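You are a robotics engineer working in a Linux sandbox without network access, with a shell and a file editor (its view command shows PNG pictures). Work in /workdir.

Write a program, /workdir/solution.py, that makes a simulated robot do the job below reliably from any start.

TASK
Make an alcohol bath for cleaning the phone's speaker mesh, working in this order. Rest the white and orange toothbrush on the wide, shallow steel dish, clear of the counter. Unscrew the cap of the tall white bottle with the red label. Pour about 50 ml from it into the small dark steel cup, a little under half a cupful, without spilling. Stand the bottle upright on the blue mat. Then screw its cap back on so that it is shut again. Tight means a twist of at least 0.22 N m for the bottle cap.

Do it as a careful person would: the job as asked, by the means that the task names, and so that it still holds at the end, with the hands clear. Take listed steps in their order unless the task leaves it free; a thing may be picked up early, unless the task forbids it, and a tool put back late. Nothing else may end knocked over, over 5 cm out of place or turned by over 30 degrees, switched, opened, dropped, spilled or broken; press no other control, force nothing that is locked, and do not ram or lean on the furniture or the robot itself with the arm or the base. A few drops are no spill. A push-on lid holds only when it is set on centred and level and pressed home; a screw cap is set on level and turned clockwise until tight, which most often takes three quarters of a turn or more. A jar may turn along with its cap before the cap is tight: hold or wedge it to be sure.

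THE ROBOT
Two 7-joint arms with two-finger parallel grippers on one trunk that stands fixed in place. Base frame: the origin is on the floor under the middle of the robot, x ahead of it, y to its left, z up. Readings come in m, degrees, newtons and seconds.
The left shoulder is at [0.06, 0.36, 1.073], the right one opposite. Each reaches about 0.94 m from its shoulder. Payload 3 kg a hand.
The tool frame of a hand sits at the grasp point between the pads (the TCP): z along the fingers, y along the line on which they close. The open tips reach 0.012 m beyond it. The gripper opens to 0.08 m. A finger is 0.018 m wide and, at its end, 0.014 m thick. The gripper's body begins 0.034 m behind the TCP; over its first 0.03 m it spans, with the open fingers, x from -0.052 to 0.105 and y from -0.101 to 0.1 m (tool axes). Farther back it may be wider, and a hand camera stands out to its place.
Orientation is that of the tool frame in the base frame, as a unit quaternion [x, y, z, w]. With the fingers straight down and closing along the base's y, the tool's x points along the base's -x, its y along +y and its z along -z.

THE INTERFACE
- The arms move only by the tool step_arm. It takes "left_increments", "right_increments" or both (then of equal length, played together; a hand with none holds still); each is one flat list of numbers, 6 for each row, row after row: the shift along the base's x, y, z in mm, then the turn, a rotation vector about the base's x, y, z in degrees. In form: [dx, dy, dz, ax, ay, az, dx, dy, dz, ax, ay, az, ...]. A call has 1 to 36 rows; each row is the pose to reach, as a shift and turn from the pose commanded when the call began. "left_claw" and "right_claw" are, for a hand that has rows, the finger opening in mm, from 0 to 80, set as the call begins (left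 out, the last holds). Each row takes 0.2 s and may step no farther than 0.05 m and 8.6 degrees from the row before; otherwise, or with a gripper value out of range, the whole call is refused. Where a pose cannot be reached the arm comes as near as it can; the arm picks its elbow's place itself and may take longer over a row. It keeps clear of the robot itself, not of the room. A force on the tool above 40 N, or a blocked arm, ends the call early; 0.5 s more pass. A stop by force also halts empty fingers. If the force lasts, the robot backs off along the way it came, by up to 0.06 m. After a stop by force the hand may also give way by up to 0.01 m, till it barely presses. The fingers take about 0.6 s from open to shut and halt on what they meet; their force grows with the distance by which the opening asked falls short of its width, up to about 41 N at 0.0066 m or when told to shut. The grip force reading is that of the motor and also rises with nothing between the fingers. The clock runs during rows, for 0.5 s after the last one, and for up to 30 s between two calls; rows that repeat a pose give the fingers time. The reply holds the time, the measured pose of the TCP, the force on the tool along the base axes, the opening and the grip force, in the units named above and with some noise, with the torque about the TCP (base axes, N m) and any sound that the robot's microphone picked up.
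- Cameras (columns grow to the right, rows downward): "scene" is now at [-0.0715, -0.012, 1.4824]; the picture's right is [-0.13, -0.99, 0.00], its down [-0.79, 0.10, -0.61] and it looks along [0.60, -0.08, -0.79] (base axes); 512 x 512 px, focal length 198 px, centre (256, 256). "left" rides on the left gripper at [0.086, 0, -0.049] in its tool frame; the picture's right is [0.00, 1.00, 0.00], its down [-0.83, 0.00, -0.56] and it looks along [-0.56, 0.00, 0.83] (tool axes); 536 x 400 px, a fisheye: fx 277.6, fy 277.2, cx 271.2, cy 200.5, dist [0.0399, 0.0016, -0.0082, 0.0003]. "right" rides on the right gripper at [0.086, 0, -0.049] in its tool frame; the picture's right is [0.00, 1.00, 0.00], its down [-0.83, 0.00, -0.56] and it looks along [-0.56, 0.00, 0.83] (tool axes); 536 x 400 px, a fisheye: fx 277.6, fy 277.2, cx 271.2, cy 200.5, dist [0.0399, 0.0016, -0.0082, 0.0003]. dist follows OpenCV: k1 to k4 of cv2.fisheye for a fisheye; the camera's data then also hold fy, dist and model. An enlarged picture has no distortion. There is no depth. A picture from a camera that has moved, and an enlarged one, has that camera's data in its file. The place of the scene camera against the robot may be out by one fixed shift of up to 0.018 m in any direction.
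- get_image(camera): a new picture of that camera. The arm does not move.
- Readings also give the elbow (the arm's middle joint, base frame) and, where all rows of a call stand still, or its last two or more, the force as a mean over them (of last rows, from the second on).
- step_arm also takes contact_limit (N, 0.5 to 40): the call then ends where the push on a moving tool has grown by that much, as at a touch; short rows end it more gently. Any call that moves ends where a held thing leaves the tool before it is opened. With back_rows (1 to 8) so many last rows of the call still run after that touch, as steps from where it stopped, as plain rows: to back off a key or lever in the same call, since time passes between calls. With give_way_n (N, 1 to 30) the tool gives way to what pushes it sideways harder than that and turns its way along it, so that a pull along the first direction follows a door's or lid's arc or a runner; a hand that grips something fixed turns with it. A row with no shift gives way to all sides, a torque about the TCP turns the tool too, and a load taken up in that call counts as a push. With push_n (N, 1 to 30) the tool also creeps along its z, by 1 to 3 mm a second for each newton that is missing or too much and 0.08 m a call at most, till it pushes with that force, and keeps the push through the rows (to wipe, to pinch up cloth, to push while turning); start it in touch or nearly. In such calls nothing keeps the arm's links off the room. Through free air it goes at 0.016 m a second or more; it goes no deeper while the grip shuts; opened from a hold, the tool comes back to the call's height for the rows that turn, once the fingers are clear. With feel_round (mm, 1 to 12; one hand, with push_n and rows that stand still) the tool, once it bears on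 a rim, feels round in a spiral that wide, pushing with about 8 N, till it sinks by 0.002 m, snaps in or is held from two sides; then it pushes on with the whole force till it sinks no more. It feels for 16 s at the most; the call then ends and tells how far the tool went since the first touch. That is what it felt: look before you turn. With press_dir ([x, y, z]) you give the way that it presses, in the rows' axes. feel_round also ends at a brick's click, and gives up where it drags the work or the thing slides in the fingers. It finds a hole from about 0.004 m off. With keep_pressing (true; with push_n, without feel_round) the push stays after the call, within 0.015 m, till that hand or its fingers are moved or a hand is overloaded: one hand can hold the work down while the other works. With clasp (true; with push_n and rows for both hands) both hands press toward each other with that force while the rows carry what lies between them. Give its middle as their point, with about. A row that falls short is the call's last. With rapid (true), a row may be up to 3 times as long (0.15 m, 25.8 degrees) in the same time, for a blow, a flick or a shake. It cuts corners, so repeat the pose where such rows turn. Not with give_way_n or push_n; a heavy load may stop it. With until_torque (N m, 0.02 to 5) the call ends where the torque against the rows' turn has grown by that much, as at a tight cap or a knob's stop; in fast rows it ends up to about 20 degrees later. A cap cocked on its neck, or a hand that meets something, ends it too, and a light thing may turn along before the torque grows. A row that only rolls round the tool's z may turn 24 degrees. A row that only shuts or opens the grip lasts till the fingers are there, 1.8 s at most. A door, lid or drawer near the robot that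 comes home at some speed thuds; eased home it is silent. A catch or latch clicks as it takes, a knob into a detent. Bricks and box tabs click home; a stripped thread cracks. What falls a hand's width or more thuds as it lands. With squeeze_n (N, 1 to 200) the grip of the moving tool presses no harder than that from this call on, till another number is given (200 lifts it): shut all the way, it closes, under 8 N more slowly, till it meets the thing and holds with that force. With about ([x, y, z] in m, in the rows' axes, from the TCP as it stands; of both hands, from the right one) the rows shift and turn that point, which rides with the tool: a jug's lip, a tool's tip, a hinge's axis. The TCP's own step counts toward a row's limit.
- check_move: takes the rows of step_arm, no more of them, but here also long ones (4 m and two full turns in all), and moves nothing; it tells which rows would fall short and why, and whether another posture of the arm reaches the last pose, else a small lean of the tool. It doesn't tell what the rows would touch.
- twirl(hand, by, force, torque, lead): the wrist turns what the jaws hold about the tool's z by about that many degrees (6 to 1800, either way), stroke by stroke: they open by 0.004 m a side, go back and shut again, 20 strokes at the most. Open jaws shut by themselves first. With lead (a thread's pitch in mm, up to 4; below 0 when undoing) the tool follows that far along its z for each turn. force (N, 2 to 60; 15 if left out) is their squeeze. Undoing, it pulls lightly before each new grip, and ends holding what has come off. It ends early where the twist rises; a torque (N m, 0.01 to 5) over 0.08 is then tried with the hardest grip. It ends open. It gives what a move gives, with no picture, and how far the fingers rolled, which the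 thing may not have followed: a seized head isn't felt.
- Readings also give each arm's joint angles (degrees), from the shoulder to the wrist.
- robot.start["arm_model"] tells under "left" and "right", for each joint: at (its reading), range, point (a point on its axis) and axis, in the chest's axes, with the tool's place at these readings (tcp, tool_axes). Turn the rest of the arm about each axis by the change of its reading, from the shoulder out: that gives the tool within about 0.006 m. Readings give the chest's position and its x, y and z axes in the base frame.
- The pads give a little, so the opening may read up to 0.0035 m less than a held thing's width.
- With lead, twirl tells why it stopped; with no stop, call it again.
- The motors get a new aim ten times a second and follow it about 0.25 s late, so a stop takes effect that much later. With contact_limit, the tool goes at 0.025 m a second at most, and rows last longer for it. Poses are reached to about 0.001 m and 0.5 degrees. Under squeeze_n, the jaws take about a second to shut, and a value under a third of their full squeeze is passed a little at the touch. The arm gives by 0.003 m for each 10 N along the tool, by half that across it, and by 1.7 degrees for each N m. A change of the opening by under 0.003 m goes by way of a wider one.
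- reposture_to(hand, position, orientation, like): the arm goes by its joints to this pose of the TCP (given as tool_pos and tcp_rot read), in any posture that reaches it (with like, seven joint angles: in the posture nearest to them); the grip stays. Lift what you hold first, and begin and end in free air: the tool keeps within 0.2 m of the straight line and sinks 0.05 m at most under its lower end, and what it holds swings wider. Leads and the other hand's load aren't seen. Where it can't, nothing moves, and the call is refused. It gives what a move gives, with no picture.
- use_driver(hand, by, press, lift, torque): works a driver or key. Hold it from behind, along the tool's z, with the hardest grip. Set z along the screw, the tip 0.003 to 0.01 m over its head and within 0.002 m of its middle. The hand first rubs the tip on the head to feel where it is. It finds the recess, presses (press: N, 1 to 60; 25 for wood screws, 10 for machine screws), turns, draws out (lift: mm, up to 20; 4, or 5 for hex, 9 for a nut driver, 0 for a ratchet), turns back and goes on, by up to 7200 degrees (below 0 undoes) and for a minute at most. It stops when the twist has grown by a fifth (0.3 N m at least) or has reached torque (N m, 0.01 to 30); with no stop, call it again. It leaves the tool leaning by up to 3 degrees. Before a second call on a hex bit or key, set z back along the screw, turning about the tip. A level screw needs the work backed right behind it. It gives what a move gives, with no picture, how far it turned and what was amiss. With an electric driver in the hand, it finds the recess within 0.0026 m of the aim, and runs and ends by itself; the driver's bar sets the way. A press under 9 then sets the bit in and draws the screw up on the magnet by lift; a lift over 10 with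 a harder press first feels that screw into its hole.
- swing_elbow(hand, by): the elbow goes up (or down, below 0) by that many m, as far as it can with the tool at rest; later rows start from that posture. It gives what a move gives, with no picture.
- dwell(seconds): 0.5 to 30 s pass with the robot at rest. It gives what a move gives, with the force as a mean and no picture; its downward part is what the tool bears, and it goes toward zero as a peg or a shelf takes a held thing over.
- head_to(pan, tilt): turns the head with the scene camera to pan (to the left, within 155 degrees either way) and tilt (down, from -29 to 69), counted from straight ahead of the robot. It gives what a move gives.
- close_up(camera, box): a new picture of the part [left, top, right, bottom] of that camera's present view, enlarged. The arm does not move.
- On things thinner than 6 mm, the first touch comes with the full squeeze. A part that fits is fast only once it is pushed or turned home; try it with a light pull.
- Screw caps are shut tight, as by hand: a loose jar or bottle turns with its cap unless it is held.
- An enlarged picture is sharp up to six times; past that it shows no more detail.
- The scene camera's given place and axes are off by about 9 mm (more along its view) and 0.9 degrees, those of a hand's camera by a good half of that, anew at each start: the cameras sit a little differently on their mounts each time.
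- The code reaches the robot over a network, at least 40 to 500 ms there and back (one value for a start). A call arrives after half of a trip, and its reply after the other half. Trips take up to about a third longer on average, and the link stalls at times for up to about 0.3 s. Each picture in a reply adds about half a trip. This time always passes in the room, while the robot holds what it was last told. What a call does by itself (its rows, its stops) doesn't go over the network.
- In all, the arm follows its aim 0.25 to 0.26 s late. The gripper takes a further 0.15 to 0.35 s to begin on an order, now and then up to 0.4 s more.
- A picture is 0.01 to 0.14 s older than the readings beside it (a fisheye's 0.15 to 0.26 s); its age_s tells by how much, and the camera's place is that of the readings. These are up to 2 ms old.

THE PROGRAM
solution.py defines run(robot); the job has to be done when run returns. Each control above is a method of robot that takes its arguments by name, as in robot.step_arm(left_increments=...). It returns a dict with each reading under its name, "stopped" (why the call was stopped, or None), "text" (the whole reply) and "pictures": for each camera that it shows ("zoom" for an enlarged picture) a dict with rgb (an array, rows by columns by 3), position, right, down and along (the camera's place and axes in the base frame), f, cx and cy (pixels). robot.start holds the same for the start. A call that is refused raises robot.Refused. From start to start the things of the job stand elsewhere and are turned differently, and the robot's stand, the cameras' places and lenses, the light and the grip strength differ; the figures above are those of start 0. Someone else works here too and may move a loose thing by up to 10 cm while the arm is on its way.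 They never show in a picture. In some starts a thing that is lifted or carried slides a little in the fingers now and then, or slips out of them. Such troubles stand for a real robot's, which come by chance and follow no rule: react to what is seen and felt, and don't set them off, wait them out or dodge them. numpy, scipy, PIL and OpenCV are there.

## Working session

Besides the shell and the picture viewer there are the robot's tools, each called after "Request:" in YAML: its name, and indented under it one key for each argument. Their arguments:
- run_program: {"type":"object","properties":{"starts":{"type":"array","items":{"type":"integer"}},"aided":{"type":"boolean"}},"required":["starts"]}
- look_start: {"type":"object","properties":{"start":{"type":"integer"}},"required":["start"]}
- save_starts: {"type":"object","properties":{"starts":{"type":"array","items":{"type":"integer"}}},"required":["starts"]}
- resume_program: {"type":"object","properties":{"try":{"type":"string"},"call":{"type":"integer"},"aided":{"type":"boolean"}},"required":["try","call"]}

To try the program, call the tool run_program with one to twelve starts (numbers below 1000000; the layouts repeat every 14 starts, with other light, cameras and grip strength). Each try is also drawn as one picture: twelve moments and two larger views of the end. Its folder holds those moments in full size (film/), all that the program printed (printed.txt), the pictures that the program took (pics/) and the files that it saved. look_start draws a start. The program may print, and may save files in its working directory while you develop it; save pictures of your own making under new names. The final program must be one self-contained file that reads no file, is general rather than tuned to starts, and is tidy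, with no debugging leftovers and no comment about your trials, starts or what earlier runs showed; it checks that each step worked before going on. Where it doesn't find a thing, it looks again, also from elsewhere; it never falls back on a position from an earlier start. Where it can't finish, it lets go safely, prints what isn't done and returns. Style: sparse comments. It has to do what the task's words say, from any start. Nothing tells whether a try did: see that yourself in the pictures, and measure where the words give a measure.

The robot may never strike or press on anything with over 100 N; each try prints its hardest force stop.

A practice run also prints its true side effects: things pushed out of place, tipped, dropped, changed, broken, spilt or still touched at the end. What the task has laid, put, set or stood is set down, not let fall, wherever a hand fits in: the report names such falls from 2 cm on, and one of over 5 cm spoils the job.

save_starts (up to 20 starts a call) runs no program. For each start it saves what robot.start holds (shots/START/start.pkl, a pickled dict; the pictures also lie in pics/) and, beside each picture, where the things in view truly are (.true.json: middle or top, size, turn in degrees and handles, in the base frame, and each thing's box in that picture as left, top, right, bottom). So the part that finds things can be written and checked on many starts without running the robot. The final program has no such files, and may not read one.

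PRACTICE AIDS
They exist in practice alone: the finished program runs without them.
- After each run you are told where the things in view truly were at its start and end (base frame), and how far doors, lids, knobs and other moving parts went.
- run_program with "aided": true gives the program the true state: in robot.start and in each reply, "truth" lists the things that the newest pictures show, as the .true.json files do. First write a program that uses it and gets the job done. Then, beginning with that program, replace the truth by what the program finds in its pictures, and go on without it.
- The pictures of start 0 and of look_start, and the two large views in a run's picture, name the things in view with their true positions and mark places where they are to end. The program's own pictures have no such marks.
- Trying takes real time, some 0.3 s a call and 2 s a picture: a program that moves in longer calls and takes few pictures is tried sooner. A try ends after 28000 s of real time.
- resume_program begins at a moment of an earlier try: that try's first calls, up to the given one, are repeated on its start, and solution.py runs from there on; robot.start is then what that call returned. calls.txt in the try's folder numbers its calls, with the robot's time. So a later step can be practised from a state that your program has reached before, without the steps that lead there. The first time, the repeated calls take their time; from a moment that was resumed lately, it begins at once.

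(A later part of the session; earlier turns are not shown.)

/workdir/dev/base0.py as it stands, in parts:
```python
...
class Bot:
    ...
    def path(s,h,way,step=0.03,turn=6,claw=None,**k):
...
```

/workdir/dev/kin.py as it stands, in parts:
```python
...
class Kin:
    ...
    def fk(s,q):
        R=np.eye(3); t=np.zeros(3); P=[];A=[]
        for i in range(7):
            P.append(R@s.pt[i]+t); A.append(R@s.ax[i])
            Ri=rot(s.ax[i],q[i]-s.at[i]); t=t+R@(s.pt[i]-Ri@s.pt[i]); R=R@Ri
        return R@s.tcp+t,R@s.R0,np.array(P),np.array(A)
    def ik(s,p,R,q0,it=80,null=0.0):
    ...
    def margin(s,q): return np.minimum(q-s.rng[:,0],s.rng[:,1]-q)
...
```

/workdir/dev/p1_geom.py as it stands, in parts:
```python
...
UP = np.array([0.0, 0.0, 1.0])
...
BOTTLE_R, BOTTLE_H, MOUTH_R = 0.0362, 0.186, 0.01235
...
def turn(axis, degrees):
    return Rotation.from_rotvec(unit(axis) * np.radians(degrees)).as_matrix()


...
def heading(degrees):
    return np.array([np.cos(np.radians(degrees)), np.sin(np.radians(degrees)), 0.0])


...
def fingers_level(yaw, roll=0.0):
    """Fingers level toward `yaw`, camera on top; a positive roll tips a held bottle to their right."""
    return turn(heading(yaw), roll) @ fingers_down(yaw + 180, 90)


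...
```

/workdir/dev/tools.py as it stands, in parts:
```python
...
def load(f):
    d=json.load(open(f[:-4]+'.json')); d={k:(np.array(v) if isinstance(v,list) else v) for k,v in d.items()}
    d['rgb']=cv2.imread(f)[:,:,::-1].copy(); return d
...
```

```bash
cd /workdir && cat dev/p4_fit.py dev/p5_rig.py; cat dev/kin.py; cat dev/log.py dev/tail.py
```

```text
WALL_HEIGHTS = np.arange(0.047, 0.001, -0.00025)
GLOW = 0.0004       # a white thing looks wider by this much a side


def trace(view, image, points, outward, reach, feature):
    """Rays to the feature that lies within `reach` of each point, along `outward`, and its strength.

    The feature is 'fall' (darker outward), 'rise' or 'line' (thin and bright).
    """
    offsets = np.linspace(-reach, reach, 41)
    pixels = view.project(points[:, None] + offsets[:, None] * outward[:, None])
    step = np.linalg.norm(pixels[:, -1] - pixels[:, 0], axis=1, keepdims=True) / 40 + 1e-6
    along = unit(pixels[:, -1] - pixels[:, 0] + 1e-9)[:, None]
    if feature == 'line':
        response = view.sample(pixels, image) - np.maximum(*(view.sample(pixels + k * along, image) for k in (-4, 4)))
    else:
        response = view.sample(pixels - 1.2 * along, image) - view.sample(pixels + 1.2 * along, image)
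        response = response if feature == 'fall' else -response
    response = response * (1 - 0.5 * (offsets / reach) ** 2)
    best = np.clip(np.argmax(response, 1), 1, 39)
    rows = np.arange(len(points))
    shift = crest(*(response[rows, best + k] for k in (-1, 0, 1)))
    found = pixels[rows, best] + along[:, 0] * step * shift[:, None]
    h, w = image.shape
    inside = (found > 3).all(1) & (found < [w - 4, h - 4]).all(1)
    return view.rays(found), response[rows, best] * inside


def spokes(axis, count):
    u = unit(np.cross(axis, [1, 0, 0] if abs(axis[0]) < 0.8 else [0, 1, 0]))
    angles = np.linspace(0, 2 * np.pi, count, endpoint=False)[:, None]
    return np.cos(angles) * u + np.sin(angles) * np.cross(axis, u)


def fit_ring(view, centre, radius, feature, reach, axis=UP, moves=np.eye(3)):
    """The centre of a ring, free to shift along `moves`, and the share of the ring that was seen."""
    out, centre, share = spokes(axis, 120), np.array(centre, float), 0.0
    image = np.log(blur(view.rgb.mean(2), 1.0) + 15)
    for span in (reach, reach / 2, 0.0008, 0.0006):
        rays, strength = trace(view, image, centre + radius * out, out, span, feature)
        rays = rays[strength > 0.03]
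        if len(rays) < 30:
            return centre, 0.0

        def misses(shift):
            c = centre + shift @ moves - view.eye
            return (np.linalg.norm(rays * (c @ axis) / (rays @ axis)[:, None] - c, axis=1) - radius) * 1000
        shift = least_squares(lambda x: np.r_[misses(x), 200 * x], np.zeros(len(moves)),
                              loss='soft_l1', f_scale=0.1, x_scale=0.001).x
        share = float(np.sum(abs(misses(shift)) < 0.2 + 10 * radius)) / len(out)
        centre = centre + shift @ moves
    return centre, share


def find_ring(view, centre, radius, feature, reach, axis=UP, moves=np.eye(3)):
    """Like `fit_ring`, for a ring that may lie up to `reach` away along the first two moves."""
    steps = np.arange(-reach, reach + 1e-6, 0.0005)
    centres = centre + np.stack(np.meshgrid(steps, steps), -1).reshape(-1, 2) @ moves[:2]
    out, image = spokes(axis, 32), np.log(blur(view.rgb.mean(2), 1.5) + 15)
    inner, on, outer = (view.sample(view.project(centres[:, None] + (radius + d) * out), image)
                        for d in (-0.0008, 0, 0.0008))
    response = {'fall': inner - outer, 'rise': outer - inner, 'line': on - np.maximum(inner, outer)}[feature]
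    best = centres[np.argmax(np.clip(response, -0.15, 0.15).sum(1))]
    return fit_ring(view, best, radius, feature, 0.0015, axis, moves)


def flanks(eye, foot, axis, heights):
    """Points on both outlines of the bottle, as seen from `eye`, and the way out at each."""
    radii = np.interp(heights, *PROFILE)
    slopes = np.gradient(radii, heights)
    rise = (eye - foot) @ axis
    toward = eye - foot - rise * axis
    far = np.linalg.norm(toward)
    cosine = np.clip((radii - slopes * (heights - rise)) / far, -1, 1)[:, None]
    out = np.vstack([(cosine * toward + side * np.sqrt(1 - cosine**2) * np.cross(axis, toward)) / far
                     for side in (-1, 1)])
    heights, radii, slopes = (np.tile(x, 2)[:, None] for x in (heights, radii, slopes))
    return foot + heights * axis + radii * out, unit(out - slopes * axis)


def fit_bottle(views, foot):
    """The foot of the standing bottle from its flanks, and the share of the worse flank that was seen."""
    images = [whiteness(v) for v in views]
    foot, share = np.array(foot, float), 0.0
    for span in (0.009, 0.004, 0.002):
        gaps, normals = [], []
        for view, image in zip(views, images):
            points, out = flanks(view.eye, foot, UP, np.linspace(0.012, 0.152, 48))
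            rays, strength = trace(view, image, points, out, span, 'fall')
            sight = points - view.eye
            gap = np.sum((rays * np.linalg.norm(sight, axis=1, keepdims=True) - sight) * out, 1) - GLOW
            gaps.append(np.where((strength > 0.06) & (abs(np.sum(unit(sight) * out, 1)) < 0.01), gap, np.nan))
            normals.append(out[:, :2])
        gaps, normals = np.array(gaps), np.array(normals)
        seen = np.isfinite(gaps)
        if seen.sum() < 16:
            return foot, 0.0
        shift = least_squares(lambda x: np.r_[(gaps - normals @ x)[seen] * 1000, 30 * x], np.zeros(2),
                              loss='cauchy', f_scale=0.5, x_scale=0.001).x
        foot[:2] += shift
        share = float((abs(gaps - normals @ shift) < 0.001).reshape(len(views), 2, -1).mean((0, 2)).min())
    return foot, share


def far_wall(view, rim):
    """The cup's far inner wall, unrolled; rows are WALL_HEIGHTS."""
    around = np.array([heading(bearing(rim - view.eye) + a) for a in np.arange(-32, 33)])
    h = WALL_HEIGHTS[:, None, None]
    points = rim + (h - CUP_H) * UP + (CUP_FLOOR_R + CUP_TAPER * (h - CUP_FLOOR)) * around
    return np.log(view.sample(view.project(points)) + 10)


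def cup_volume(empty, wall):
    """Millilitres under the highest line at which the wall differs from the empty cup's."""
    change = np.median(wall - empty, axis=1)
    upper = ndimage.uniform_filter1d(change, 4, axis=0, origin=1)
    edge = np.linalg.norm(upper[5:] - upper[:-5], axis=1)
    rows = np.flatnonzero(edge > 0.05)
    if len(rows) == 0:
        return 0.0
    depth = max(WALL_HEIGHTS[rows[0] + np.argmax(edge[rows[0]:rows[0] + 6]) + 1] - CUP_FLOOR, 0)
    return float(np.pi * (CUP_FLOOR_R + CUP_TAPER * depth / 2) ** 2 * depth * 1e6)


def fit_grip(view, p, r):
    """The held bottle's foot in the tool frame, from the outline of its shoulder, and the match (0 to 1)."""
    image = np.log(blur(view.rgb, 1.5) + 15)

    def match(hold):
        points, out = flanks(view.eye, p + r @ hold, r[:, 0], np.linspace(0.112, 0.182, 36))
        pixels = view.project(points + np.array([-0.003, -0.001, 0.001])[:, None, None] * out)
        seen = view.covers(pixels[2], fingers=False)
        deep, inner, outer = view.sample(pixels, image)
        edge = np.linalg.norm(inner - outer, axis=-1) - 2 * np.linalg.norm(inner - deep, axis=-1)
        return float(np.sum(np.clip(edge / 0.3, -0.5, 1) * seen) / max(seen.sum(), 30))
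    hold = max(np.mgrid[-0.155:-0.065:0.001, 0:1, 0:0.02:0.001].reshape(3, -1).T, key=match)
    return hold, match(hold)


class Rig:
    """Moves and pictures, with the latest readings at hand."""

    def __init__(self, robot):
        self.robot, self.state = robot, robot.start
        self.mount = {'left': np.zeros(6), 'right': np.zeros(6)}
        self.lens = {hand: (robot.start['pictures'][hand], self.pose(hand)) for hand in self.mount}

    def call(self, name, **arguments):
        reply = getattr(self.robot, name)(**arguments)
        if 'left_tool_pos' in reply:
            self.state = reply
        return reply

    def pose(self, hand):
        return np.array(self.state[hand + '_tool_pos']), Rotation.from_quat(self.state[hand + '_tcp_rot']).as_matrix()

    def width(self, hand):
        return self.state[hand + '_gripper_width']

    def wait(self, seconds):
        """Rests, and gives the weight that the right hand bore meanwhile."""
        return -self.call('dwell', seconds=seconds)['right_mean force'][2]

    def rows(self, hand, poses):
        p, r = self.pose(hand)
        return [round(float(x), 3) for q, s in poses for x in (*(q - p) * 1000, *rotvec(s @ r.T))]

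    def course(self, hand, way, step, spin, count=None):
        """Poses through the waypoints that set off and arrive gently; None keeps a place or a rotation."""
        poses = [self.pose(hand)]
        for p, r in way:
            p0, r0 = poses[-1]
            p, r = p0 if p is None else np.array(p, float), r0 if r is None else r
            sweep = wrist_yaw(r) - wrist_yaw(r0)
            if hand == 'left' and abs(sweep) > 150:
                poses.append(((p0 + p) / 2, turn(UP, sweep / 2) @ r0))
            poses.append((p, r))
        turns = [rotvec(b[1] @ a[1].T) for a, b in zip(poses, poses[1:])]
        lengths = [max(np.linalg.norm(b[0] - a[0]) / step, np.linalg.norm(t) / spin, 1e-6)
                   for a, b, t in zip(poses, poses[1:], turns)]
        marks = np.r_[0, np.cumsum(lengths)]
        count = count or int(np.ceil(marks[-1] + min(marks[-1], 2)))
        pace = np.minimum(np.minimum(np.arange(count), np.arange(count)[::-1]) + 1, 3)
        course = []
        for s in np.cumsum(pace) / pace.sum() * marks[-1]:
            i = min(np.searchsorted(marks, s), len(lengths)) - 1
            part = (s - marks[i]) / lengths[i]
            course.append((poses[i][0] + part * (poses[i + 1][0] - poses[i][0]),
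                           Rotation.from_rotvec(turns[i] * part, degrees=True).as_matrix() @ poses[i][1]))
        return course

    def follow(self, hand, way, step=0.04, spin=7.5, claw=None, **options):
        """Goes through the waypoints; gives the reason if it was stopped on the way."""
        course = self.course(hand, way, step, spin)
        if claw is not None:
            options[hand + '_claw'] = claw
        while course:
            start = self.pose(hand)[1]
            wide = [i for i, (_, r) in enumerate(course) if np.linalg.norm(rotvec(r @ start.T)) > 160]
            count = min([34] + wide)
            part, course = course[:count], course[count:]
            reply = self.call('step_arm', **{hand + '_increments': self.rows(hand, part + part[-1:] * 2)}, **options)
            if reply['stopped']:
                return reply['stopped']
            miss, skew = self.error(hand, *part[-1])
            if miss > 0.012 or skew > 4:
                return f'fell short by {miss * 1000:.0f} mm and {skew:.0f} degrees'
        return None

    def error(self, hand, p, r):
        now = self.pose(hand)
        return np.linalg.norm(now[0] - p), np.linalg.norm(rotvec(now[1] @ r.T))

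    def go(self, hand, *way, **options):
        stopped = self.follow(hand, way, **options)
        if stopped:
            raise Trouble(f'the {hand} arm did not arrive ({stopped})')

    def go_both(self, left, right):
        goals = {'left': left, 'right': right}
        count = max(len(self.course(hand, [goal], 0.04, 7.5)) for hand, goal in goals.items())
        courses = {hand: self.course(hand, [goal], 0.04, 7.5, min(count, 33)) for hand, goal in goals.items()}
        self.call('step_arm', **{hand + '_increments': self.rows(hand, c + c[-1:] * 3) for hand, c in courses.items()})

    def trim(self, hand, p, r):
        """Takes out what a move left over."""
        for _ in range(3):
            miss, skew = self.error(hand, p, r)
            if miss < 0.0006 and skew < 0.4:
                return
            self.go(hand, (p, r))

    def repose(self, hand, p, r, like):
        reply = self.call('reposture_to', hand=hand, position=[float(x) for x in p],
                          orientation=Rotation.from_matrix(r).as_quat().tolist(), like=like)
        if reply['stopped']:
            raise Trouble(f'the {hand} arm could not change its posture ({reply["stopped"]})')

    def grip(self, hand, opening, **options):
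        self.call('step_arm', **{hand + '_increments': [0] * 18, hand + '_claw': opening}, **options)
        return self.width(hand)

    def still(self, hand, name, **arguments):
        """A picture taken with the hand at rest."""
        before = self.camera(hand).data
        for _ in range(4):
            picture = self.call(name, camera=hand, **arguments)['pictures']['zoom' if arguments else hand]
            if np.linalg.norm(picture['position'] - before['position']) < 0.0012:
                break
            before = picture
            self.wait(1)
        return picture

    def look(self, hand):
        return View(self.still(hand, 'get_image'), hand, self.mount[hand])

    def camera(self, hand):
        """The hand's camera where it is now, with its first picture in place of a new one."""
        (picture, (p0, r0)), (p, r) = self.lens[hand], self.pose(hand)
        moved = {k: r @ r0.T @ picture[k] for k in ('right', 'down', 'along')}
        moved['position'] = p + r @ r0.T @ (picture['position'] - p0)
        return View({**picture, **moved}, hand, self.mount[hand])

    def zoom(self, hand, point, size):
        """A close-up, about `size` m wide, round the point."""
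        camera = self.camera(hand)
        height, width = camera.rgb.shape[:2]
        half = min(max(size / 2 * camera.f[0] / np.linalg.norm(point - camera.eye), 22), height / 2 - 1)
        x, y = np.clip(camera.project(point), half, [width - half, height - half])
        box = [int(x - half), int(y - half), int(x + half), int(y + half)]
        return View(self.still(hand, 'close_up', box=box), hand, self.mount[hand])


import numpy as np, pickle
from scipy.spatial.transform import Rotation as Rot
def rot(axis,deg):
    a=np.asarray(axis,float); x,y,z=a/np.linalg.norm(a); t=np.radians(deg); c,s=np.cos(t),np.sin(t); C=1-c
    return np.array([[c+x*x*C,x*y*C-z*s,x*z*C+y*s],[y*x*C+z*s,c+y*y*C,y*z*C-x*s],[z*x*C-y*s,z*y*C+x*s,c+z*z*C]])
class Kin:
    def __init__(s,start,hand):
        m=start['arm_model'][hand]; s.at=np.array(m['at']); s.rng=np.array(m['range'])
        c=np.array(start['chest position'])
        s.pt=np.array(m['point'])+c; s.ax=np.array(m['axis']); s.tcp=np.array(m['tcp'])+c; s.R0=np.array(m['tool_axes']).T
    def fk(s,q):
        R=np.eye(3); t=np.zeros(3); P=[];A=[]
        for i in range(7):
            P.append(R@s.pt[i]+t); A.append(R@s.ax[i])
            Ri=rot(s.ax[i],q[i]-s.at[i]); t=t+R@(s.pt[i]-Ri@s.pt[i]); R=R@Ri
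        return R@s.tcp+t,R@s.R0,np.array(P),np.array(A)
    def ik(s,p,R,q0,it=80,null=0.0):
        q=np.array(q0,float); mid=s.rng.mean(1); half=(s.rng[:,1]-s.rng[:,0])/2
        for k in range(it):
            t,Rt,P,A=s.fk(q)
            e=np.r_[p-t,0.3*Rot.from_matrix(R@Rt.T).as_rotvec()]
            if np.linalg.norm(e)<3e-4 and (not null or k>10): break
            J=np.vstack([np.cross(A,t-P).T,0.3*A.T])
            Ji=J.T@np.linalg.inv(J@J.T+1e-4*np.eye(6))
            dq=np.degrees(Ji@e)
            if null: dq+=(np.eye(7)-Ji@J)@(-null*((q-mid)/half)**5*20)
            dq*=min(1,20/max(abs(dq).max(),1e-9))
            q=np.clip(q+dq,s.rng[:,0],s.rng[:,1])
        return q,np.linalg.norm(e)
    def margin(s,q): return np.minimum(q-s.rng[:,0],s.rng[:,1]-q)
def side(psi,up=1,pitch=0):
    d=np.array([np.cos(np.radians(psi)),np.sin(np.radians(psi)),0]); x=np.array([0,0,up*1.]); y=np.cross(d,x)
    R=np.c_[x,y,d]
    return rot(np.cross([0,0,1],d),pitch)@R
import functools, traceback, time
np.set_printoptions(precision=4, suppress=True, linewidth=220)
LOG = {'n': 0, 'truth': {}}
NAMES = {'brush': 'toothbrush', 'dish': 'steel parts dish', 'bottle': 'alcohol bottle', 'cup': 'steel rinse cup', 'mat': 'silicone repair mat', 'cap': 'bottle cap'}
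def short(x):
    if isinstance(x, np.ndarray): return str(x.round(4)) if x.size < 8 else 'arr'
    if isinstance(x, (tuple, list)): return '(' + ','.join(short(v) for v in x[:6]) + ')'
    if isinstance(x, (float, np.floating)): return f'{x:.4f}'
    return str(x)[:60]
def true(name):
    t = LOG['truth'].get(NAMES[name]); return None if t is None else (t.get('centre'), t.get('tilt'), t.get('yaw'))
def logged(name):
    f = globals()[name]
    def g(*a, **k):
        r = f(*a, **k); print(f'   [{LOG["n"]}] {name}', short(r)); return r
    globals()[name] = g
for n in ['calibrate', 'find_brush', 'find_rings', 'find_bottle', 'fit_bottle', 'find_ring', 'cup_volume', 'orange_in_dish', 'fit_grip'] + globals().get('MORE_LOGS', []):
    if n in globals(): logged(n)
_call = Rig.call
def call(self, name, **a):
    r = _call(self, name, **a); LOG['n'] += 1
    for t in r.get('truth') or []:
        o = LOG.setdefault('shown', {}).get(t['name'])
        if t['name'] in NAMES.values() and (o is None or np.linalg.norm(np.array(o['centre']) - t['centre']) > 0.0015):
            LOG['shown'][t['name']] = t
            if o: print('   TRUE', t['name'], t['centre'], 'tilt', t.get('tilt'))
        LOG['truth'][t['name']] = t
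    if name == 'get_image':
        h = a['camera']; p, R = self.pose(h); 0 and print('   CAM', h, ((r['pictures'][h]['position'] - p) @ R * 1000).round(1), ((r['pictures'][h]['position'] - p - R @ CAMERA) * 1000).round(1))
    if 'left_tool_pos' in r:
        hands = [h for h in ('left', 'right') if a.get('hand') == h or h + '_increments' in a]
        for h in hands:
            print(f'{LOG["n"]} {r["clock"]:.0f}s {name} {h[0]}', r[h + '_tool_pos'], 'q', [round(x) for x in r[h + '_joint angles']], 'F', r[h + '_force'], 'w', r[h + '_gripper_width'], r['stopped'] or '')
        if name == 'twirl' or 'feel_round' in a: print('   TEXT', r['text'].split('head pan')[-1].replace('\n', ' | '))
        if name == 'dwell': print(f'{LOG["n"]} dwell', a['seconds'], r['right_mean force'], r['left_mean force'])
        snd = [l for l in r['text'].split('\n') if re.search('sound|thud|click|crack|hear', l, re.I)]
        if snd: print('   SOUND', snd)
    return r
import re
Rig.call = call
_spot = Bench.spot
def spot(self, name, *a):
    r = _spot(self, name, *a); t = true(name)
    print(f'  SPOT {name}', r, short(self.place.get(name)), 'true', t, 'ERR', None if not (t and r) else ((self.place[name][:2] - t[0][:2]) * 1000).round(1)); return r
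Bench.spot = spot
def method_logged(name):
    f = getattr(Job, name)
    def g(self, *a, **k):
        print(f'>> {name}', short(a)); r = f(self, *a, **k); print(f'<< {name}', short(r)); return r
    setattr(Job, name, g)
for n in [k for k, v in vars(Job).items() if callable(v) and not k.startswith('_') and k not in
          ('side_grip', 'cup_in_way', 'easy_yaw', 'brush_grip', 'dish_grip', 'held_foot', 'holds_bottle', 'holds_cap', 'pour_grip', 'check_bottle', 'read_cup', 'on_aim', 'gauge', 'beside_cup', 'wall')] + ['seek']:
    method_logged(n)

_check = Job.check_bottle
def check(self):
    try: _check(self)
    except Slipped as e: print('   SLIPPED', e); raise
    finally:
        t = LOG['truth'].get('alcohol bottle'); p, r = self.pose('right')
        print(f'   GRIP {-self.hold[0]:.3f} true {0.093 + (p - t["centre"]) @ r[:, 0] if t else 0:.3f} depth {self.hold[2]:.3f} true {(t["centre"] - p) @ r[:, 2] if t else 0:.3f}')
Job.check_bottle = check

_tip = Job.tip
def tip(self, t):
    _tip(self, t); print('   REACHED', round(float(np.degrees(np.arccos(self.pose('right')[1][2, 0]))), 2))
Job.tip = tip
_gauge = Job.gauge
def gauge(self, *a):
    print('   AT', round(float(np.degrees(np.arccos(self.pose('right')[1][2, 0]))), 2)); return _gauge(self, *a)
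Job.gauge = gauge
import sys
_run = run
def run(robot):
    for t in robot.start.get('truth') or []: LOG['truth'][t['name']] = t
    try: _run(robot)
    except Exception: traceback.print_exc(file=sys.stdout)
    print('=' * 3000)
```

```bash
cd /workdir && cat > dev/t15.py <<'EOF'
import sys,pickle; sys.path.insert(0,'dev')
exec(open('dev/p1_geom.py').read())
from kin import *
K=Kin(pickle.load(open('shots/0/start.pkl','rb')),'right')
print(K.rng.tolist())
cups=[(.573,-.346),(.53,-.338),(.679,-.454),(.684,-.479),(.517,-.384),(.57,-.446),(.56,-.355),(.594,-.492),(.494,-.304),(.588,-.412),(.538,-.451),(.655,-.516),(.59,-.432),(.521,-.449)]
hold=np.array([-0.075,0,0.004])
def pose(cup,tilt,back,YAW,DIP):
    r=turn(heading(YAW),-tilt)@fingers_level(YAW+np.interp(tilt,[20,69],[0,DIP]))
    t=np.radians(tilt)
    mouth=cup+(0.083+0.165*max(np.cos(t),0)+back/2)*UP-(0.007+back+0.11*(1-np.sin(t)))*heading(YAW+90)
    return mouth-r@(hold+[BOTTLE_H,0,0]),r
for YAW in (40,25):
  for DIP in (0,40,50,60):
    print('YAW',YAW,'DIP',DIP, 'z',pose(np.zeros(3),90,0,YAW,DIP)[1][:,2].round(2))
    for c in [cups[i] for i in (0,3,8,11,13)]:
        cup=np.array([*c,0.8]); q=np.array([-25,20,10,140,100,80,15.]); worst=0; mm=99
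        for tilt,back in [(0,.03),(20,.03),(35,.03),(50,.02),(69,.02),(81,0),(90,0),(95,0)]:
            p,r=pose(cup,tilt,back,YAW,DIP); q,e=K.ik(p,r,q,null=0.3); worst=max(worst,e); mm=min(mm,K.margin(q).min())
            if tilt==90: q90=q.copy()
        P=K.fk(q90)[2]
        print('  ',c,'err %.4f'%worst,'margin %.0f'%mm,q90.round(0),'elbow',P[3].round(2),'wrist',P[5].round(2))
EOF
python3 dev/t15.py
```

```text
[[-164.0, 164.0], [-99.0, 99.0], [-164.0, 164.0], [6.0, 174.0], [-164.0, 164.0], [-33.0, 179.0], [-209.0, 119.0]]
YAW 40 DIP 0 z [0.77 0.64 0.  ]
   (0.573, -0.346) err 0.0000 margin 47 [-33.  33.   8. 127. 111.  78. -72.] elbow [ 0.27 -0.48  1.3 ] wrist [ 0.47 -0.55  0.97]
   (0.684, -0.479) err 0.0000 margin 49 [-38.  50.   9.  93. 100.  74. -56.] elbow [ 0.3  -0.53  1.21] wrist [ 0.57 -0.67  0.96]
   (0.494, -0.304) err 0.0000 margin 31 [-33.  25.   8. 142. 113.  82. -79.] elbow [ 0.24 -0.46  1.33] wrist [ 0.4  -0.52  0.97]
   (0.655, -0.516) err 0.0000 margin 49 [-41.  50.   7.  94.  98.  78. -55.] elbow [ 0.29 -0.55  1.22] wrist [ 0.54 -0.7   0.96]
   (0.521, -0.449) err 0.0000 margin 48 [-41.  33.   2. 125.  99.  85. -69.] elbow [ 0.24 -0.52  1.29] wrist [ 0.41 -0.65  0.97]
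YAW 40 DIP 40 z [ 0.59  0.49 -0.64]
   (0.573, -0.346) err 0.0000 margin 47 [-18.  20.   5. 126.  92.  36. -44.] elbow [ 0.24 -0.41  1.34] wrist [ 0.51 -0.47  1.07]
   (0.684, -0.479) err 0.0000 margin 49 [-19.  40.  -5.  95.  76.  48. -29.] elbow [ 0.31 -0.46  1.26] wrist [ 0.61 -0.6   1.05]
   (0.494, -0.304) err 0.0000 margin 32 [-19.  10.   9. 141. 102.  35. -53.] elbow [ 0.19 -0.39  1.37] wrist [ 0.45 -0.43  1.07]
   (0.655, -0.516) err 0.0000 margin 50 [-23.  39.  -6.  97.  75.  51. -31.] elbow [ 0.3  -0.47  1.27] wrist [ 0.58 -0.63  1.05]
   (0.521, -0.449) err 0.0000 margin 44 [-26.  19.  -2. 129.  82.  46. -46.] elbow [ 0.22 -0.44  1.35] wrist [ 0.46 -0.57  1.07]
YAW 40 DIP 50 z [ 0.49  0.41 -0.77]
   (0.573, -0.346) err 0.0000 margin 47 [-14.  20.   4. 126.  78.  29. -30.] elbow [ 0.24 -0.4   1.34] wrist [ 0.52 -0.44  1.07]
   (0.684, -0.479) err 0.0000 margin 48 [-14.  40.  -9.  94.  65.  45. -18.] elbow [ 0.31 -0.44  1.26] wrist [ 0.62 -0.58  1.06]
   (0.494, -0.304) err 0.0000 margin 32 [-16.  10.  10. 141.  89.  26. -39.] elbow [ 0.19 -0.38  1.37] wrist [ 0.45 -0.4   1.08]
   (0.655, -0.516) err 0.0000 margin 49 [-17.  38. -10.  97.  65.  47. -22.] elbow [ 0.3  -0.45  1.27] wrist [ 0.59 -0.61  1.07]
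   (0.521, -0.449) err 0.0000 margin 44 [-22.  17.  -2. 129.  72.  38. -35.] elbow [ 0.22 -0.43  1.35] wrist [ 0.48 -0.55  1.08]
YAW 40 DIP 60 z [ 0.38  0.32 -0.87]
   (0.573, -0.346) err 0.0000 margin 46 [-10.  19.   1. 126.  59.  25. -11.] elbow [ 0.24 -0.39  1.34] wrist [ 0.52 -0.43  1.07]
   (0.684, -0.479) err 0.0000 margin 46 [ -9.  40. -14.  92.  54.  45.  -7.] elbow [ 0.32 -0.42  1.26] wrist [ 0.63 -0.56  1.07]
   (0.494, -0.304) err 0.0000 margin 32 [-13.   9.  10. 141.  69.  20. -18.] elbow [ 0.19 -0.38  1.37] wrist [ 0.45 -0.38  1.08]
   (0.655, -0.516) err 0.0000 margin 47 [-12.  38. -15.  95.  54.  46. -11.] elbow [ 0.31 -0.43  1.27] wrist [ 0.61 -0.6   1.07]
   (0.521, -0.449) err 0.0000 margin 43 [-17.  17.  -4. 129.  58.  33. -21.] elbow [ 0.22 -0.42  1.35] wrist [ 0.48 -0.53  1.08]
YAW 25 DIP 0 z [0.91 0.42 0.  ]
   (0.573, -0.346) err 0.0000 margin 36 [-34.  28.  10. 137. 127.  77. -80.] elbow [ 0.25 -0.47  1.32] wrist [ 0.43 -0.53  0.97]
   (0.684, -0.479) err 0.0000 margin 47 [-39.  43.   9. 106. 116.  69. -66.] elbow [ 0.28 -0.52  1.25] wrist [ 0.53 -0.64  0.96]
   (0.494, -0.304) err 0.0000 margin 21 [-35.  21.  10. 152. 129.  83. -86.] elbow [ 0.22 -0.46  1.34] wrist [ 0.35 -0.49  0.97]
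   (0.655, -0.516) err 0.0000 margin 51 [-42.  43.   6. 107. 113.  73. -64.] elbow [ 0.27 -0.54  1.25] wrist [ 0.5  -0.68  0.96]
   (0.521, -0.449) err 0.0000 margin 38 [-42.  28.   1. 136. 113.  83. -75.] elbow [ 0.23 -0.51  1.31] wrist [ 0.37 -0.62  0.97]
YAW 25 DIP 40 z [ 0.69  0.32 -0.64]
   (0.573, -0.346) err 0.0000 margin 37 [-19.  17.   7. 131. 111.  28. -51.] elbow [ 0.22 -0.41  1.35] wrist [ 0.49 -0.45  1.07]
   (0.684, -0.479) err 0.0000 margin 48 [-20.  35.  -3. 104.  87.  35. -31.] elbow [ 0.29 -0.45  1.29] wrist [ 0.58 -0.57  1.05]
   (0.494, -0.304) err 0.0000 margin 21 [-21.   6.  12. 146. 122.  29. -60.] elbow [ 0.17 -0.39  1.38] wrist [ 0.42 -0.42  1.08]
   (0.655, -0.516) err 0.0000 margin 51 [-23.  33.  -5. 106.  86.  39. -32.] elbow [ 0.28 -0.46  1.29] wrist [ 0.55 -0.61  1.05]
   (0.521, -0.449) err 0.0000 margin 38 [-27.  15.  -0. 135.  97.  38. -49.] elbow [ 0.2  -0.43  1.36] wrist [ 0.44 -0.55  1.07]
YAW 25 DIP 50 z [ 0.58  0.27 -0.77]
   (0.573, -0.346) err 0.0000 margin 37 [-16.  17.   8. 130.  94.  19. -33.] elbow [ 0.23 -0.4   1.35] wrist [ 0.5  -0.43  1.08]
   (0.684, -0.479) err 0.0000 margin 48 [-15.  35.  -7. 103.  72.  32. -15.] elbow [ 0.3  -0.43  1.29] wrist [ 0.59 -0.56  1.06]
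   (0.494, -0.304) err 0.0000 margin 21 [-19.   7.  14. 144. 109.  18. -45.] elbow [ 0.18 -0.38  1.38] wrist [ 0.44 -0.39  1.08]
   (0.655, -0.516) err 0.0000 margin 51 [-18.  33.  -9. 105.  73.  35. -18.] elbow [ 0.29 -0.45  1.29] wrist [ 0.57 -0.6   1.06]
   (0.521, -0.449) err 0.0000 margin 39 [-24.  14.   0. 134.  85.  29. -35.] elbow [ 0.2  -0.42  1.36] wrist [ 0.45 -0.53  1.08]
YAW 25 DIP 60 z [ 0.45  0.21 -0.87]
   (0.573, -0.346) err 0.0000 margin 37 [-13.  16.   6. 132.  67.  15.  -6.] elbow [ 0.23 -0.39  1.35] wrist [ 0.5  -0.41  1.07]
   (0.684, -0.479) err 0.0000 margin 48 [ -9.  35. -12. 102.  56.  33.   1.] elbow [ 0.3  -0.42  1.28] wrist [ 0.6  -0.55  1.06]
   (0.494, -0.304) err 0.0000 margin 21 [-17.   7.  15. 145.  83.  11. -18.] elbow [ 0.18 -0.37  1.38] wrist [ 0.43 -0.37  1.08]
   (0.655, -0.516) err 0.0000 margin 51 [-12.  34. -13. 104.  57.  35.  -3.] elbow [ 0.29 -0.43  1.29] wrist [ 0.58 -0.59  1.07]
   (0.521, -0.449) err 0.0000 margin 38 [-20.  14.  -1. 134.  66.  24. -16.] elbow [ 0.2  -0.41  1.36] wrist [ 0.46 -0.51  1.08]
```

```bash
cd /workdir; ls runs | tr '\n' ' '
```

```text
002_start0 003_start0 004_start0 005_start0 006_start0 006_start3 006_start5 006_start8 007_start0 008_start0 009_start0 010_start0 011_start0 012_start0 013_start0 014_start1 014_start2 014_start3 014_start5 015_start2 016_start2 016_start4 016_start6 016_start7 016_start8 017_start10 017_start11 017_start12 017_start13 017_start4 017_start9 018_start13 018_start20 018_start21 018_start22 018_start23 018_start24 018_start25 018_start26 019_start100 019_start101 019_start102 019_start103 019_start104 019_start105 019_start106 019_start20 020_start107 020_start108 020_start109 020_start110 021_start26 022_start26 023_start26 024_start26 
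```

```bash
cd /workdir && for d in runs/01[2-9]_* runs/020_*; do echo -n "$d: "; grep -E "^   GRIP" $d/printed.txt | awk '{printf "%s/%s ", $2*1000, $6*1000}'; echo; done 2>/dev/null | cut -c1-260
```

```text
runs/012_start0: 
runs/013_start0: 
runs/014_start1: 
runs/014_start2: 
runs/014_start3: 
runs/014_start5: 
runs/015_start2: 
runs/016_start2: 75/0 75/0 75/0 75/0 75/0 75/0 75/0 75/0 75/0 75/0 78/0 78/0 78/0 78/0 78/0 78/0 78/0 78/0 
runs/016_start4: 115/0 115/0 
runs/016_start6: 115/0 115/0 75/0 75/0 75/0 75/0 75/0 75/0 75/0 76/0 76/0 76/0 76/0 76/0 76/0 76/0 
runs/016_start7: 75/0 75/0 75/0 75/0 75/0 75/0 75/0 75/0 75/0 75/0 75/0 75/0 75/0 75/0 75/0 75/0 75/0 75/0 
runs/016_start8: 115/0 115/0 75/0 75/0 75/0 75/0 75/0 75/0 75/0 70/0 73/0 73/0 73/0 73/0 73/0 77/0 
runs/017_start10: 115/0 115/0 75/0 75/0 75/0 75/0 75/0 75/0 73/0 73/0 73/0 73/0 73/0 73/0 
runs/017_start11: 75/0 75/0 75/0 75/0 75/0 75/0 75/0 75/0 75/0 75/0 75/0 75/0 75/0 75/0 75/0 
runs/017_start12: 75/0 75/0 75/0 75/0 75/0 75/0 75/0 75/0 76/0 76/0 76/0 76/0 76/0 76/0 
runs/017_start13: 75/0 75/0 75/0 75/0 75/0 75/0 75/0 75/0 75/0 75/0 75/0 75/0 75/0 75/0 75/0 45/0 45/0 45/0 45/0 45/0 45/0 45/0 45/0 45/0 45/0 45/0 45/0 45/0 45/0 45/0 45/0 45/0 45/0 45/0 
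runs/017_start4: 115/0 115/0 75/0 75/0 75/0 75/0 75/0 75/0 75/0 74/0 74/0 74/0 74/0 74/0 74/0 
runs/017_start9: 75/0 75/0 75/0 75/0 75/0 75/0 75/0 75/0 75/0 76/0 76/0 76/0 76/0 76/0 76/0 
runs/018_start13: 89/6 89/6 74/5 75/5 75/5 74/6 74/6 74/6 74/6 74/6 74/6 74/5 75/5 75/5 75/5 
runs/018_start20: 
runs/018_start21: 75/6 75/6 75/4 75/4 74/4 75/4 75/4 74/5 77/4 74/4 74/4 75/4 76/3 75/4 75/4 
runs/018_start22: 115/4 116/6 76/2 76/3 76/3 76/2 75/3 74/3 76/4 76/4 76/3 76/3 77/3 
runs/018_start23: 73/6 74/5 74/5 76/4 75/4 76/4 75/4 75/5 77/4 75/4 76/4 75/4 75/3 75/3 74/4 
runs/018_start24: 115/4 115/4 75/5 75/5 75/6 74/6 76/5 75/5 75/6 74/6 75/5 76/6 76/6 76/6 
runs/018_start25: 72/2 72/2 75/7 75/10 76/9 75/9 75/10 75/10 77/10 75/9 75/10 75/10 75/10 75/10 75/6 
runs/018_start26: 73/6 73/5 75/5 75/4 74/6 75/4 74/5 74/5 76/4 74/6 74/5 75/4 75/4 75/4 74/5 
runs/019_start100: 74/3 74/3 74/5 74/5 74/5 74/5 74/5 74/5 75/5 73/6 74/5 74/6 74/5 74/5 74/5 
runs/019_start101: 74/5 74/5 73/6 73/5 73/6 73/5 73/5 73/5 76/5 74/8 74/7 74/7 74/5 74/5 81/4 
runs/019_start102: 115/4 115/4 76/4 77/4 77/4 76/4 76/4 77/4 78/4 77/4 77/4 77/4 77/4 76/4 77/5 
runs/019_start103: 114/4 114/4 72/3 71/4 72/3 71/4 73/3 72/4 80/3 70/4 72/3 72/3 73/4 73/4 73/4 
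runs/019_start104: 115/4 114/5 73/5 73/5 74/5 73/4 73/5 76/5 73/5 73/5 73/5 74/4 74/5 
runs/019_start105: 76/4 77/3 75/3 76/4 75/3 75/4 76/3 75/3 75/4 75/4 75/4 75/3 76/3 75/5 75/5 
runs/019_start106: 115/4 113/3 73/6 73/8 73/8 73/8 73/8 73/6 73/7 73/8 73/7 72/3 73/10 
runs/019_start20: 114/4 114/4 75/4 74/3 74/4 76/4 76/4 77/4 76/6 81/7 81/7 81/8 81/8 
runs/020_start107: 75/4 75/5 73/4 73/3 73/3 74/3 73/3 74/3 74/5 73/3 73/3 75/4 76/3 75/4 75/3 
runs/020_start108: 115/4 66/1 76/9 74/10 74/3 74/10 74/10 72/8 74/9 73/4 74/10 74/10 74/10 76/10 
runs/020_start109: 74/7 73/0 75/4 125/8 125/8 125/8 76/3 75/3 75/4 75/3 76/3 76/5 77/4 75/4 75/3 75/4 77/3 74/5 76/4 
runs/020_start110: 73/4 75/2 75/7 75/7 77/7 75/7 77/6 75/7 75/7 75/12 82/15 81/15 82/14 82/14 74/1 73/2 75/0 
```

```bash
cd /workdir && grep -nE "GRIP|^>>|^<<|SLIPPED|TRUE alc" runs/020_start110/printed.txt | grep -vE "<< (park|tip|find_top)|>> (park|tip\b)" | sed -n 20,140p | cut -c1-150; echo; grep -nE "GRIP|>> (lift|carry|set_down|put_back|travel|aim|bring)" runs/020_start109/printed.txt | head -40 | cut -c1-150
```

```text
100:   GRIP 0.073 true 0.075 depth 0.004 true 0.005
101:<< lift None
102:>> carry ([ 0.51   -0.14    0.8304],50)
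103:   TRUE alcohol bottle [0.511, -0.139, 0.922] tilt 1
108:   GRIP 0.075 true 0.076 depth 0.002 true 0.005
109:<< carry None
110:>> set_down ([ 0.51   -0.14    0.8004],[-0.075  0.     0.004])
111:   TRUE alcohol bottle [0.511, -0.14, 0.893] tilt 0
117:>> close_on_bottle ()
119:<< close_on_bottle True
120:<< set_down None
121:<< bring_near None
122:<< handle None
124:>> unscrew ()
125:>> find_top (0.1890,0.0164,fall)
139:>> find_mouth_top ()
140:>> find_top (0.1860,0.0123,rise)
149:<< find_mouth_top [ 0.511  -0.1409  0.9852]
150:<< unscrew [ 0.511  -0.1409  0.9852]
151:<< open_bottle None
152:>> pour ()
153:>> handle (<bound method method_logged.<locals>.g of <<run_path>.Job ob)
154:>> fill_cup ()
155:>> travel ([ 0.6823 -0.5433  0.8624],40)
156:>> tip_up ()
164:>> lift (0.0620)
165:   TRUE alcohol bottle [0.51, -0.14, 0.954] tilt 1
169:   GRIP 0.075 true 0.076 depth 0.007 true 0.007
170:<< lift None
171:>> carry ([ 0.6615 -0.3306  0.8624],40)
172:   TRUE alcohol bottle [0.636, -0.298, 0.955] tilt 0
176:   GRIP 0.075 true 0.076 depth 0.007 true 0.008
177:   TRUE alcohol bottle [0.662, -0.328, 0.955] tilt 1
181:   GRIP 0.077 true 0.076 depth 0.007 true 0.008
182:<< carry None
183:>> carry ([ 0.7148 -0.433   0.8624],40)
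184:   TRUE alcohol bottle [0.715, -0.432, 0.957] tilt 0
188:   GRIP 0.075 true 0.076 depth 0.007 true 0.008
189:<< carry None
190:>> carry ([ 0.6823 -0.5433  0.8624],40)
191:   TRUE alcohol bottle [0.684, -0.543, 0.952] tilt 0
195:   GRIP 0.077 true 0.075 depth 0.006 true 0.008
196:<< carry None
197:<< travel None
199:>> aim (81.0000)
200:>> tip_up ()
202:>> watch_cup ()
206:<< watch_cup True
207:>> carry ([ 0.6812 -0.5402  0.8624],40)
208:   TRUE alcohol bottle [0.681, -0.539, 0.957] tilt 1
212:   GRIP 0.075 true 0.076 depth 0.007 true 0.007
213:<< carry None
215:   TRUE alcohol bottle [0.667, -0.521, 0.938] tilt 69
219:   GRIP 0.075 true 0.076 depth 0.007 true 0.008
220:>> find_mouth ()
222:<< find_mouth True
224:   TRUE alcohol bottle [0.652, -0.5, 0.925] tilt 81
226:   TRUE alcohol bottle [0.651, -0.501, 0.926] tilt 81
231:>> find_mouth (<<run_path>.View object at 0x7ff25962c950>)
233:<< find_mouth True
234:<< aim <<run_path>.View object at 0x7ff25962c950>
237:>> run_out (arr)
238:   TRUE alcohol bottle [0.651, -0.504, 0.926] tilt 81
242:>> find_mouth (<<run_path>.View object at 0x7ff25962c7a0>)
244:<< find_mouth True
249:>> find_mouth (<<run_path>.View object at 0x7ff25962c8c0>)
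251:<< find_mouth True
255:   TRUE alcohol bottle [0.65, -0.505, 0.925] tilt 83
261:>> find_mouth (<<run_path>.View object at 0x7ff25962c950>)
263:<< find_mouth True
268:>> find_mouth (<<run_path>.View object at 0x7ff25962c7a0>)
270:<< find_mouth True
274:   TRUE alcohol bottle [0.651, -0.504, 0.924] tilt 84
280:>> find_mouth (<<run_path>.View object at 0x7ff25962c8c0>)
282:<< find_mouth True
287:>> find_mouth (<<run_path>.View object at 0x7ff25962c950>)
289:<< find_mouth True
293:   TRUE alcohol bottle [0.65, -0.505, 0.923] tilt 86
299:>> find_mouth (<<run_path>.View object at 0x7ff25962c7a0>)
301:<< find_mouth True
306:>> find_mouth (<<run_path>.View object at 0x7ff25962c8c0>)
308:<< find_mouth True
317:>> find_mouth (<<run_path>.View object at 0x7ff25962c950>)
319:<< find_mouth True
324:>> find_mouth (<<run_path>.View object at 0x7ff25962c7a0>)
326:<< find_mouth True
330:   TRUE alcohol bottle [0.652, -0.504, 0.922] tilt 89
336:>> find_mouth (<<run_path>.View object at 0x7ff25962c8c0>)
338:<< find_mouth True
343:>> find_mouth (<<run_path>.View object at 0x7ff25962c950>)
345:<< find_mouth True
350:>> find_mouth (<<run_path>.View object at 0x7ff25962c7a0>)
352:<< find_mouth True
357:>> find_mouth (<<run_path>.View object at 0x7ff25962c8c0>)
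359:<< find_mouth True
364:>> find_mouth (<<run_path>.View object at 0x7ff25962c950>)
366:<< find_mouth True
371:>> find_mouth (<<run_path>.View object at 0x7ff25962c7a0>)
373:<< find_mouth True
378:>> find_mouth (<<run_path>.View object at 0x7ff25962c8c0>)
380:<< find_mouth True
385:>> find_mouth (<<run_path>.View object at 0x7ff25962c680>)
387:<< find_mouth True
391:   TRUE alcohol bottle [0.65, -0.503, 0.921] tilt 90
397:>> find_mouth (<<run_path>.View object at 0x7ff25962c7a0>)
399:<< find_mouth True
404:>> find_mouth (<<run_path>.View object at 0x7ff25962c8c0>)
406:<< find_mouth True
411:>> find_mouth (<<run_path>.View object at 0x7ff25962c680>)
413:<< find_mouth True
418:>> find_mouth (<<run_path>.View object at 0x7ff25962c7a0>)
420:<< find_mouth True
425:>> find_mouth (<<run_path>.View object at 0x7ff25962c8c0>)
427:<< find_mouth True
431:   TRUE alcohol bottle [0.653, -0.504, 0.925] tilt 84
435:<< run_out None
441:<< fill_cup None
442:<< handle None
443:<< pour None
444:>> stand_bottle ()
445:>> handle (<bound method method_logged.<locals>.g of <<run_path>.Job ob)

90:>> bring_near ()
93:>> lift (0.0300)
99:   GRIP 0.074 true 0.075 depth 0.007 true 0.004
101:>> carry ([ 0.53   -0.195   0.8307],50)
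107:   GRIP 0.073 true 0.075 depth 0.000 true 0.003
109:>> set_down ([ 0.53   -0.195   0.8007],[-0.075  0.     0.004])
154:>> travel ([ 0.7492 -0.6262  0.8627],40)
163:>> lift (0.0620)
168:   GRIP 0.075 true 0.125 depth 0.004 true 0.005
170:>> carry ([ 0.7283 -0.4134  0.8627],40)
176:   GRIP 0.125 true 0.126 depth 0.008 true 0.005
177:>> put_back ()
178:>> travel ([ 0.5283 -0.1982  0.8307],50)
184:>> lift (0.0620)
189:   GRIP 0.125 true 0.126 depth 0.008 true 0.005
191:>> carry ([ 0.5283 -0.1982  0.8307],50)
196:   GRIP 0.125 true 0.126 depth 0.008 true 0.006
199:>> set_down ([ 0.5283 -0.1985  0.8007],[-0.075  0.     0.004])
211:>> travel ([ 0.7492 -0.6262  0.8627],40)
217:>> lift (0.0620)
222:   GRIP 0.076 true 0.076 depth 0.003 true 0.002
224:>> carry ([ 0.7283 -0.4134  0.8627],40)
229:   GRIP 0.075 true 0.076 depth 0.003 true 0.002
234:   GRIP 0.075 true 0.076 depth 0.004 true 0.002
236:>> carry ([ 0.7816 -0.5158  0.8627],40)
241:   GRIP 0.075 true 0.076 depth 0.003 true 0.002
243:>> carry ([ 0.7492 -0.6262  0.8627],40)
248:   GRIP 0.076 true 0.076 depth 0.003 true 0.002
252:>> aim (81.0000)
260:>> carry ([ 0.7473 -0.6249  0.8627],40)
265:   GRIP 0.076 true 0.076 depth 0.005 true 0.002
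273:   GRIP 0.077 true 0.076 depth 0.004 true 0.002
540:>> bring_to_mat ()
546:   GRIP 0.075 true 0.076 depth 0.004 true 0.002
555:>> travel ([0.575  0.0845 0.8377],75)
562:>> carry ([ 0.7802 -0.5145  0.8627],40)
567:   GRIP 0.075 true 0.076 depth 0.003 true 0.002
569:>> carry ([ 0.7269 -0.4121  0.8627],40)
574:   GRIP 0.075 true 0.076 depth 0.004 true 0.002
576:>> carry ([0.575  0.0845 0.8377],75)
```

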